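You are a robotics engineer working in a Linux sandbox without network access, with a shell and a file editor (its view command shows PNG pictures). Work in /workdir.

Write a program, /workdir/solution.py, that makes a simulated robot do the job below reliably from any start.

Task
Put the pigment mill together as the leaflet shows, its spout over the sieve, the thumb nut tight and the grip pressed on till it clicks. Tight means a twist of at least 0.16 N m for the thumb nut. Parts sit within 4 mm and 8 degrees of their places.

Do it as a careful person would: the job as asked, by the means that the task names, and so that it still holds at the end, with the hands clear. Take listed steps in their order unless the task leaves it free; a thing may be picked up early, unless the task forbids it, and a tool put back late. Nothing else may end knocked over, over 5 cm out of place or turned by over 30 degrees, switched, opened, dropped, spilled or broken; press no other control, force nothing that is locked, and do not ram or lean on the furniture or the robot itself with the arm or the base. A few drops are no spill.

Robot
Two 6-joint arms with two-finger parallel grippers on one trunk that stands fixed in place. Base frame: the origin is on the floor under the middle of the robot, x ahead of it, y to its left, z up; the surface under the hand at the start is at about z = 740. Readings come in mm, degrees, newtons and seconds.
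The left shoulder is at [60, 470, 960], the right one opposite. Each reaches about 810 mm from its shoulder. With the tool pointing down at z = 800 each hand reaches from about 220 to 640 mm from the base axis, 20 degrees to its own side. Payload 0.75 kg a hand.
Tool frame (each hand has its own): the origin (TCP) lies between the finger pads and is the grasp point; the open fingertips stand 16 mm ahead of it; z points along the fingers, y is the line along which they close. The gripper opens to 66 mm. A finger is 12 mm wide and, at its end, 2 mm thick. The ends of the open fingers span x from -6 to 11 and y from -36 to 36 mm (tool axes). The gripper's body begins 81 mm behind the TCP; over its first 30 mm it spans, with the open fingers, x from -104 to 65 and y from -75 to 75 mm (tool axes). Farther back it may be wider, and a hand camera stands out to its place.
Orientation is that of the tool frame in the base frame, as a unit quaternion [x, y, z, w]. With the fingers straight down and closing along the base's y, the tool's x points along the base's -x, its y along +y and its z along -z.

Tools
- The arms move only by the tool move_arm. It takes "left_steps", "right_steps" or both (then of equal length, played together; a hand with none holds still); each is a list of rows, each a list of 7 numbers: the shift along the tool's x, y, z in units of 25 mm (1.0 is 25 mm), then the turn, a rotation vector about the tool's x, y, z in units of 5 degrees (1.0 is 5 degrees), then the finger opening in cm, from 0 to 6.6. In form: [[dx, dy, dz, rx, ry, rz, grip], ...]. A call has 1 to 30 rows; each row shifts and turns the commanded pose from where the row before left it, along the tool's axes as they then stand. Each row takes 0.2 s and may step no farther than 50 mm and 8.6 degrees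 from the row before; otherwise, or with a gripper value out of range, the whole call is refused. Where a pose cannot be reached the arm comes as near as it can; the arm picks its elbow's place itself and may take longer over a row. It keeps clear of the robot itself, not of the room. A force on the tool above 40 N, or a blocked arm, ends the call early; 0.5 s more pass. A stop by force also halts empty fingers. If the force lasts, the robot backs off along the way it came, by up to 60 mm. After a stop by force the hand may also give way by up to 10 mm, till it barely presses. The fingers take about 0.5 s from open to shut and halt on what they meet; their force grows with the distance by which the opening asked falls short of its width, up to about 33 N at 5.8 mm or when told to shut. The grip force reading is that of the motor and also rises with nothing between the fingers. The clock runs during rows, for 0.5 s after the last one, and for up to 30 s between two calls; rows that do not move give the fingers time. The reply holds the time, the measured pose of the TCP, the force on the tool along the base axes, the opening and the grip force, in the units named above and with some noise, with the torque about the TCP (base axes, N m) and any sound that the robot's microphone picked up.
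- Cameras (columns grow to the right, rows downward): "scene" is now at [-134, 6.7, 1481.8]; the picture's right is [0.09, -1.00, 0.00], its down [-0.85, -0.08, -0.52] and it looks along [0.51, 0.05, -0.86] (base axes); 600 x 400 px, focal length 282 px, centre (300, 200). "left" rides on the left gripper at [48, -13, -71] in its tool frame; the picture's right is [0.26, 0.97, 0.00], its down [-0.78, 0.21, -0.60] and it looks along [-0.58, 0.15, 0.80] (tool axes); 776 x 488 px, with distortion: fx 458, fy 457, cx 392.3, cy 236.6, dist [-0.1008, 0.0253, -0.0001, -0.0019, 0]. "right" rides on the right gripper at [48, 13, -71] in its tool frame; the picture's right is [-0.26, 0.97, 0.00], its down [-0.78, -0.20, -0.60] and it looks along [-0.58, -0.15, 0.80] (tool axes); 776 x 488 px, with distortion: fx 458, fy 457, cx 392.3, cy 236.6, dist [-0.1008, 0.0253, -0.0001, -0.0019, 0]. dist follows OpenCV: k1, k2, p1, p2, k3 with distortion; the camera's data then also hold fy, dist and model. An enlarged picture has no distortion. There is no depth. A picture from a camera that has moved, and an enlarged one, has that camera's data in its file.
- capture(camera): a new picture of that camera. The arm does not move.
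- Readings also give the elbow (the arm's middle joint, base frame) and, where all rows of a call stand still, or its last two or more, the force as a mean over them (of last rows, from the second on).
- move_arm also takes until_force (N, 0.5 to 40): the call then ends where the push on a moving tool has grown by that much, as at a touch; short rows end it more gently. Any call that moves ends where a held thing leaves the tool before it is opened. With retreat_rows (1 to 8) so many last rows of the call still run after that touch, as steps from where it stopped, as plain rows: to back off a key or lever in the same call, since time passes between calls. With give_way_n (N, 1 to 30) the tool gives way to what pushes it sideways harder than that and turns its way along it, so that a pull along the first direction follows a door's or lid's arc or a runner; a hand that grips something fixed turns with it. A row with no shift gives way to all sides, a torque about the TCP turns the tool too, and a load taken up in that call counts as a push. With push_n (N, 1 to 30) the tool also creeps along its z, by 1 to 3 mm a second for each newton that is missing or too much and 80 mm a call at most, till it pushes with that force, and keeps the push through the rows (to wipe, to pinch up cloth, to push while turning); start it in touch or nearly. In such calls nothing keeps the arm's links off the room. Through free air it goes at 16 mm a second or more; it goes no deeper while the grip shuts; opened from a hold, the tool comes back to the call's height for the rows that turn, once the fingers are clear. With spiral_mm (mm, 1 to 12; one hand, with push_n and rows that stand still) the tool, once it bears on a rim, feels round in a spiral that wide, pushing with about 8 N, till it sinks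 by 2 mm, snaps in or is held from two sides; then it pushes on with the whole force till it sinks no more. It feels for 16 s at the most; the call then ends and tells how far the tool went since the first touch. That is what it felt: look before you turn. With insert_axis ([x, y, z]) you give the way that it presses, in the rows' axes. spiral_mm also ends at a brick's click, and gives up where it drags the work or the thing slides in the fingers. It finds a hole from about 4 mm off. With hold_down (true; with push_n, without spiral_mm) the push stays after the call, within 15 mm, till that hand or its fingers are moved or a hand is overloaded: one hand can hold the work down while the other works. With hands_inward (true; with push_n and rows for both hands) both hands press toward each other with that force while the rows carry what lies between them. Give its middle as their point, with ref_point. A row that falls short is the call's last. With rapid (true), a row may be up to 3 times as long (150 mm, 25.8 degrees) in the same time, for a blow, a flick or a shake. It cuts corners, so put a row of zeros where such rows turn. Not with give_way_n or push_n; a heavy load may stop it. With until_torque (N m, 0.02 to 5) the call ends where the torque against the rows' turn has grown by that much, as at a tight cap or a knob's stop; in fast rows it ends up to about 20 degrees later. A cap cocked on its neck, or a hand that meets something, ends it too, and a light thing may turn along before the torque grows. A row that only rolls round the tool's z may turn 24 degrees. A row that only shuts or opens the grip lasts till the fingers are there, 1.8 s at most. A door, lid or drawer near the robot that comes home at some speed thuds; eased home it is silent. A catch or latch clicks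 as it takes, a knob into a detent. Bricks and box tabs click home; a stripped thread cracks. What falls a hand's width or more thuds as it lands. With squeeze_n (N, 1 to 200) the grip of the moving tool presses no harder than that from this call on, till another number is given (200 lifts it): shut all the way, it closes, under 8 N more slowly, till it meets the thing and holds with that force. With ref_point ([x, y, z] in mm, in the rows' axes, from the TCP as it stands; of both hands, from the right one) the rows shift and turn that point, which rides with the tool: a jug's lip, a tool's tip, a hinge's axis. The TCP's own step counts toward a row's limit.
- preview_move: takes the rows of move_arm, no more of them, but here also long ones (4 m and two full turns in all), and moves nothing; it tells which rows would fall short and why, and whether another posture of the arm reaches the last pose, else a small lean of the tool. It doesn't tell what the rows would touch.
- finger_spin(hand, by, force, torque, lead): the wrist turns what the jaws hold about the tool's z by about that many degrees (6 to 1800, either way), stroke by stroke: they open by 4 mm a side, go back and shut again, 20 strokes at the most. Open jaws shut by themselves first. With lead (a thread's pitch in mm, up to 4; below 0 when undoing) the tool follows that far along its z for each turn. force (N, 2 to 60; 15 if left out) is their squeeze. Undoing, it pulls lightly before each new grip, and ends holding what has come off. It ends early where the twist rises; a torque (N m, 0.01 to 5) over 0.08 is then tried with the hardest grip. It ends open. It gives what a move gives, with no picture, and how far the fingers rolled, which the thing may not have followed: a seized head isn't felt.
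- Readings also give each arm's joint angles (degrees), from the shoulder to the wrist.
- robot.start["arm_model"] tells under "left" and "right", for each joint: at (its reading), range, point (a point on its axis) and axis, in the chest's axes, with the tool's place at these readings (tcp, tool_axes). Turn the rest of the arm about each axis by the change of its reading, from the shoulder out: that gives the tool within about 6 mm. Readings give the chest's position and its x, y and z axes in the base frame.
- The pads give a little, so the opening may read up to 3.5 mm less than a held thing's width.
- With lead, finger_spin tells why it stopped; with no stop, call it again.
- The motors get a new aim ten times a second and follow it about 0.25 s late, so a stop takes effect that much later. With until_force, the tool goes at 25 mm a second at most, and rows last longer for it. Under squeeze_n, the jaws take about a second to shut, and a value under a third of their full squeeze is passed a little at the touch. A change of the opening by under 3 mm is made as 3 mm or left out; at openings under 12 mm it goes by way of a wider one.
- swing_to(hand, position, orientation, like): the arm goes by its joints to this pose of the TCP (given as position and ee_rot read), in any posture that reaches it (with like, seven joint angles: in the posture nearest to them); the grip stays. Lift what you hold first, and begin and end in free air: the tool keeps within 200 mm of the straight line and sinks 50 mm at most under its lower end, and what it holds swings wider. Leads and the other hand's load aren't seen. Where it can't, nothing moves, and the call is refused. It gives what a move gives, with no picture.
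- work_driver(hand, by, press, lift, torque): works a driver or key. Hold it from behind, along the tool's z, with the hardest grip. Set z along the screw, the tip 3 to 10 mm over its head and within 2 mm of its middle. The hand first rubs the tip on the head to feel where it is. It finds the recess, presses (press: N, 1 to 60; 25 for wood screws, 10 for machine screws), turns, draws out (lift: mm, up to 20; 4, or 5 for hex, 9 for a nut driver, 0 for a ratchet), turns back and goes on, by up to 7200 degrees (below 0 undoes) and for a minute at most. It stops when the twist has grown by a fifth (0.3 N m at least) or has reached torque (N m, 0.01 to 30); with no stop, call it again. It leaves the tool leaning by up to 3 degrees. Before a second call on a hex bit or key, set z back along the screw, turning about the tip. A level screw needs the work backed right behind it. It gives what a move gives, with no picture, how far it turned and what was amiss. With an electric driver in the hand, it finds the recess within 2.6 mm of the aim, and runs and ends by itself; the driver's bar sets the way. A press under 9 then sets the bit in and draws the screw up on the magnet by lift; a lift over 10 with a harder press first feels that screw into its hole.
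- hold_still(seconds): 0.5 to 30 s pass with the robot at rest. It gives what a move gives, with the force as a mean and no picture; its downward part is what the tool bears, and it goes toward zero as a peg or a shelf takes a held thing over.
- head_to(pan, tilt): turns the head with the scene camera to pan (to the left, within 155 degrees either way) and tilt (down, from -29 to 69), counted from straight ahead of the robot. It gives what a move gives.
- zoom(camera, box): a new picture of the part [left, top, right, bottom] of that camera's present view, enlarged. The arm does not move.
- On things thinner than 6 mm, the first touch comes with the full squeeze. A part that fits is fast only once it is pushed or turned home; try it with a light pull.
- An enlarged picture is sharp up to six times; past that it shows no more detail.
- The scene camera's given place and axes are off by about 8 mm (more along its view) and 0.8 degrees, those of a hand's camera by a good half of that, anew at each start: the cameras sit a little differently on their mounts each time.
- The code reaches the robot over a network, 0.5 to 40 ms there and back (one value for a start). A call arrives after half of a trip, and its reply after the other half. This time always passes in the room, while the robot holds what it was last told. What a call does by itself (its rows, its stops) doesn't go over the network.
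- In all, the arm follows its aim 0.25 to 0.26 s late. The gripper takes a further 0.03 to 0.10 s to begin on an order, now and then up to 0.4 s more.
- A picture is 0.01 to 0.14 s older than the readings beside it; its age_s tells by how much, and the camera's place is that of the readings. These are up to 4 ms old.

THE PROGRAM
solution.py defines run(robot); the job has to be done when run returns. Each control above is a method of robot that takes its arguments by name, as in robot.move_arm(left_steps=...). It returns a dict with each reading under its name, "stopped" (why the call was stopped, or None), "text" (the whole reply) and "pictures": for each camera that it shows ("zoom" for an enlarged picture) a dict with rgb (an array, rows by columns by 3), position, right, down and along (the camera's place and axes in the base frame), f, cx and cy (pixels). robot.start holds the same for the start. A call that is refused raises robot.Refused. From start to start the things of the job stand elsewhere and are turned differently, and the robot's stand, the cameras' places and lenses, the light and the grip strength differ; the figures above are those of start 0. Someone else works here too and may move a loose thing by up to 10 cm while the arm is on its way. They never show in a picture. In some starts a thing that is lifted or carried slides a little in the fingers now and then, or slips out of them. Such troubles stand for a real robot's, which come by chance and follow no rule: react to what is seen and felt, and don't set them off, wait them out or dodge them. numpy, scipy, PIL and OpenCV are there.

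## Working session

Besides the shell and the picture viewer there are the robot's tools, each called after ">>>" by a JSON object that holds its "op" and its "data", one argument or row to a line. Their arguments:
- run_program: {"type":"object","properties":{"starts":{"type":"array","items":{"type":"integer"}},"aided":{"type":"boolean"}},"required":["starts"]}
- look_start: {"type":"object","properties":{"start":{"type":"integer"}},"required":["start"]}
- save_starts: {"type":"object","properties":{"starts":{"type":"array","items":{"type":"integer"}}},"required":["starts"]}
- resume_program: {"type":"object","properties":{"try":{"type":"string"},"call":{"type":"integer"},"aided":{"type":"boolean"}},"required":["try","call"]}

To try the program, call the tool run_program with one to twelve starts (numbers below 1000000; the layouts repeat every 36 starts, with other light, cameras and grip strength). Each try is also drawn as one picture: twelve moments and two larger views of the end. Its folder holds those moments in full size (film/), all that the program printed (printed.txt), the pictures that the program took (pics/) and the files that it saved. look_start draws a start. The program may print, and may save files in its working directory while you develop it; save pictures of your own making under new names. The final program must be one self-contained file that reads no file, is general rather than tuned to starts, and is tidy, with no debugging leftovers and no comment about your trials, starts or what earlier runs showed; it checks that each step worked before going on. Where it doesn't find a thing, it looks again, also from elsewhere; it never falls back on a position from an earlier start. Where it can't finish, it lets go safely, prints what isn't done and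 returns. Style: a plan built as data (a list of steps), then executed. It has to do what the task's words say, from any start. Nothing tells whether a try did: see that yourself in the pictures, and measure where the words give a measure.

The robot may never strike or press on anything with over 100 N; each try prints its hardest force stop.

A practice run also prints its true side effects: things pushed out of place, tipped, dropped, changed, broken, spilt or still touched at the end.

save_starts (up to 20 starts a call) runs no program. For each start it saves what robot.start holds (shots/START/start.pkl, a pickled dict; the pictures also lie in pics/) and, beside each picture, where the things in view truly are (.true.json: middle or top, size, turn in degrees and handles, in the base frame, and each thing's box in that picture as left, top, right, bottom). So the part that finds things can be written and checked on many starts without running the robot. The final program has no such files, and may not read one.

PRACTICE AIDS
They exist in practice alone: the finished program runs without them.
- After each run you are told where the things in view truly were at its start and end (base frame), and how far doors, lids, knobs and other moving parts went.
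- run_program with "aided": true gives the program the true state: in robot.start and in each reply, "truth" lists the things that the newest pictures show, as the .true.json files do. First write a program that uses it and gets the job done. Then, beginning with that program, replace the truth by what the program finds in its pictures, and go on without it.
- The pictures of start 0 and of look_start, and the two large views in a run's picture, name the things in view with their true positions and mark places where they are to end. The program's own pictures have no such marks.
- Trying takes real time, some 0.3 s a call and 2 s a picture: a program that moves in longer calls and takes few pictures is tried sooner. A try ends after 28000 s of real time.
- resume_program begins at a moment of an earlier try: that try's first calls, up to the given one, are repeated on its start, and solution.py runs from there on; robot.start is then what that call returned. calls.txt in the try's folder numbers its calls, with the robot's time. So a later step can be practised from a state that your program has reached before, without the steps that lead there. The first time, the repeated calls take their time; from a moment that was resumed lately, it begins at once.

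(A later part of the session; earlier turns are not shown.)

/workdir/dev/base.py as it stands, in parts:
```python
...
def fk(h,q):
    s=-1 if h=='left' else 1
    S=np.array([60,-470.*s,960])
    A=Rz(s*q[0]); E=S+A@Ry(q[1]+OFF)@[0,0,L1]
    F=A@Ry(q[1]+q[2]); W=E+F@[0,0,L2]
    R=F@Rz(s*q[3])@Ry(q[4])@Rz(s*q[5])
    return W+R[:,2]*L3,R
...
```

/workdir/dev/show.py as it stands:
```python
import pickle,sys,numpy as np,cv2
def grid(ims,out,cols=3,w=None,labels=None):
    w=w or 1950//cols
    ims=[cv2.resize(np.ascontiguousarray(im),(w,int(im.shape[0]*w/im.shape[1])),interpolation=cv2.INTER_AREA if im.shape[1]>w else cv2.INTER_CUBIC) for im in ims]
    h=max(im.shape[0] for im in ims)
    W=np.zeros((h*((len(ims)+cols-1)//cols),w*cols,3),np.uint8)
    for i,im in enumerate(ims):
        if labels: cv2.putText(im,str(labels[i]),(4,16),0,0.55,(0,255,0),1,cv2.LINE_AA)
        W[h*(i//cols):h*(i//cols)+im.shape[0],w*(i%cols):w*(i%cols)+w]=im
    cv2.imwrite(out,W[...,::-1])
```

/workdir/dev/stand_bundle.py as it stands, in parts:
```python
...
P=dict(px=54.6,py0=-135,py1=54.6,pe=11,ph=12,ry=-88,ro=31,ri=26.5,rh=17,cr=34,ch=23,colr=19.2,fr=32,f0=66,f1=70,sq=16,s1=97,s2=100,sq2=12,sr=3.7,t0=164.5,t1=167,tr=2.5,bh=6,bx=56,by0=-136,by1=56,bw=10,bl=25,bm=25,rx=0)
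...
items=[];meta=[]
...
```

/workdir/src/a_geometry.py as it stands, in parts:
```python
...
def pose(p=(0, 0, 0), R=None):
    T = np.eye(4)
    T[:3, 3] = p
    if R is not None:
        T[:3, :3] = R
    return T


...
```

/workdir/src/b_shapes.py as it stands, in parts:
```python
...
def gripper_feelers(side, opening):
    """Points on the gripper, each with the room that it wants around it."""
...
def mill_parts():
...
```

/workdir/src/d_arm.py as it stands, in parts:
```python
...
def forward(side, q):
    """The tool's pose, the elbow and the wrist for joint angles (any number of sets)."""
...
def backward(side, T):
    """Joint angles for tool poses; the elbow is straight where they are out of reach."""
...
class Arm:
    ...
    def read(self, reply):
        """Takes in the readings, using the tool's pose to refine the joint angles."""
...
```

```bash
cd /workdir && mv src/b_shapes.py src/c_shapes.py && mv src/c_vision.py src/b_vision.py && python3 - <<'EOF'
exec(open('/workdir/dev/lib.py').read())
T,e,w=forward(-1,PARKED); print(T,e,w,backward(-1,T))
q=np.array([20,10,80,40,50,-60.]); print(np.abs(forward(1,q)[0]-pose(*base.fk('right',q))).max(),backward(1,forward(1,q)[0]))
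t=time.time(); P=mill_parts(); print(time.time()-t,[(p.name,len(p.grasps)) for p in P.values()],len(gripper_feelers(1,66)))
import json
for i in (0,5,8,11):
  for t in json.load(open(f'/workdir/shots/{i}/pics/000_scene.true.json'))['things']:
    if t['name'] in('mill leaflet','blue work t-shirt','wooden grip','mill stand'): print(i,{k:v for k,v in t.items() if k in('name','centre','size','yaw','tilt','foot_top_z')})
EOF
```

```text
[[  -1.      0.      0.03  197.38]
 [   0.      1.      0.    470.  ]
 [  -0.03    0.     -1.   1110.92]
 [   0.      0.      0.      1.  ]] [ -96.48  470.   1222.79] [ 190.41  470.   1310.5 ] [ -0. -42. 115.  -0. 105.  -0.]
1.1368683772161603e-13 [ 20.  10.  80.  40.  50. -60.]
0.5347321033477783 [('cup', 888), ('sieve', 888), ('pan', 1184), ('bed stone', 888), ('runner stone', 888), ('crank', 74), ('collar', 888), ('thumb nut', 888), ('grip', 888)] 598
0 {'name': 'wooden grip', 'centre': [285.0, -219.0, 761.0], 'size': [27.0, 27.0, 50.0], 'yaw': 146.0, 'tilt': 63, 'foot_top_z': [738.0, 785.0]}
0 {'name': 'mill stand', 'centre': [474.0, 0.0, 835.0], 'size': [190.0, 110.0, 167.0], 'yaw': -90.0, 'tilt': 0, 'foot_top_z': [752.0, 919.0]}
5 {'name': 'wooden grip', 'centre': [494.0, -418.0, 753.0], 'size': [27.0, 27.0, 50.0], 'yaw': 83.0, 'tilt': 86, 'foot_top_z': [732.0, 774.0]}
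5 {'name': 'mill stand', 'centre': [574.0, 50.0, 835.0], 'size': [190.0, 110.0, 167.0], 'yaw': -90.0, 'tilt': 0, 'foot_top_z': [752.0, 919.0]}
8 {'name': 'wooden grip', 'centre': [562.0, -240.0, 765.0], 'size': [27.0, 27.0, 50.0], 'yaw': 129.0, 'tilt': 86, 'foot_top_z': [749.0, 780.0]}
8 {'name': 'mill stand', 'centre': [474.0, -200.0, 835.0], 'size': [190.0, 110.0, 167.0], 'yaw': -90.0, 'tilt': 0, 'foot_top_z': [752.0, 919.0]}
8 {'name': 'blue work t-shirt', 'centre': [482.0, 352.0, 784.0]}
11 {'name': 'wooden grip', 'centre': [476.0, -454.0, 760.0], 'size': [27.0, 27.0, 50.0], 'yaw': -88.0, 'tilt': 113, 'foot_top_z': [735.0, 784.0]}
11 {'name': 'mill stand', 'centre': [474.0, -50.0, 835.0], 'size': [190.0, 110.0, 167.0], 'yaw': -90.0, 'tilt': 0, 'foot_top_z': [752.0, 919.0]}
```

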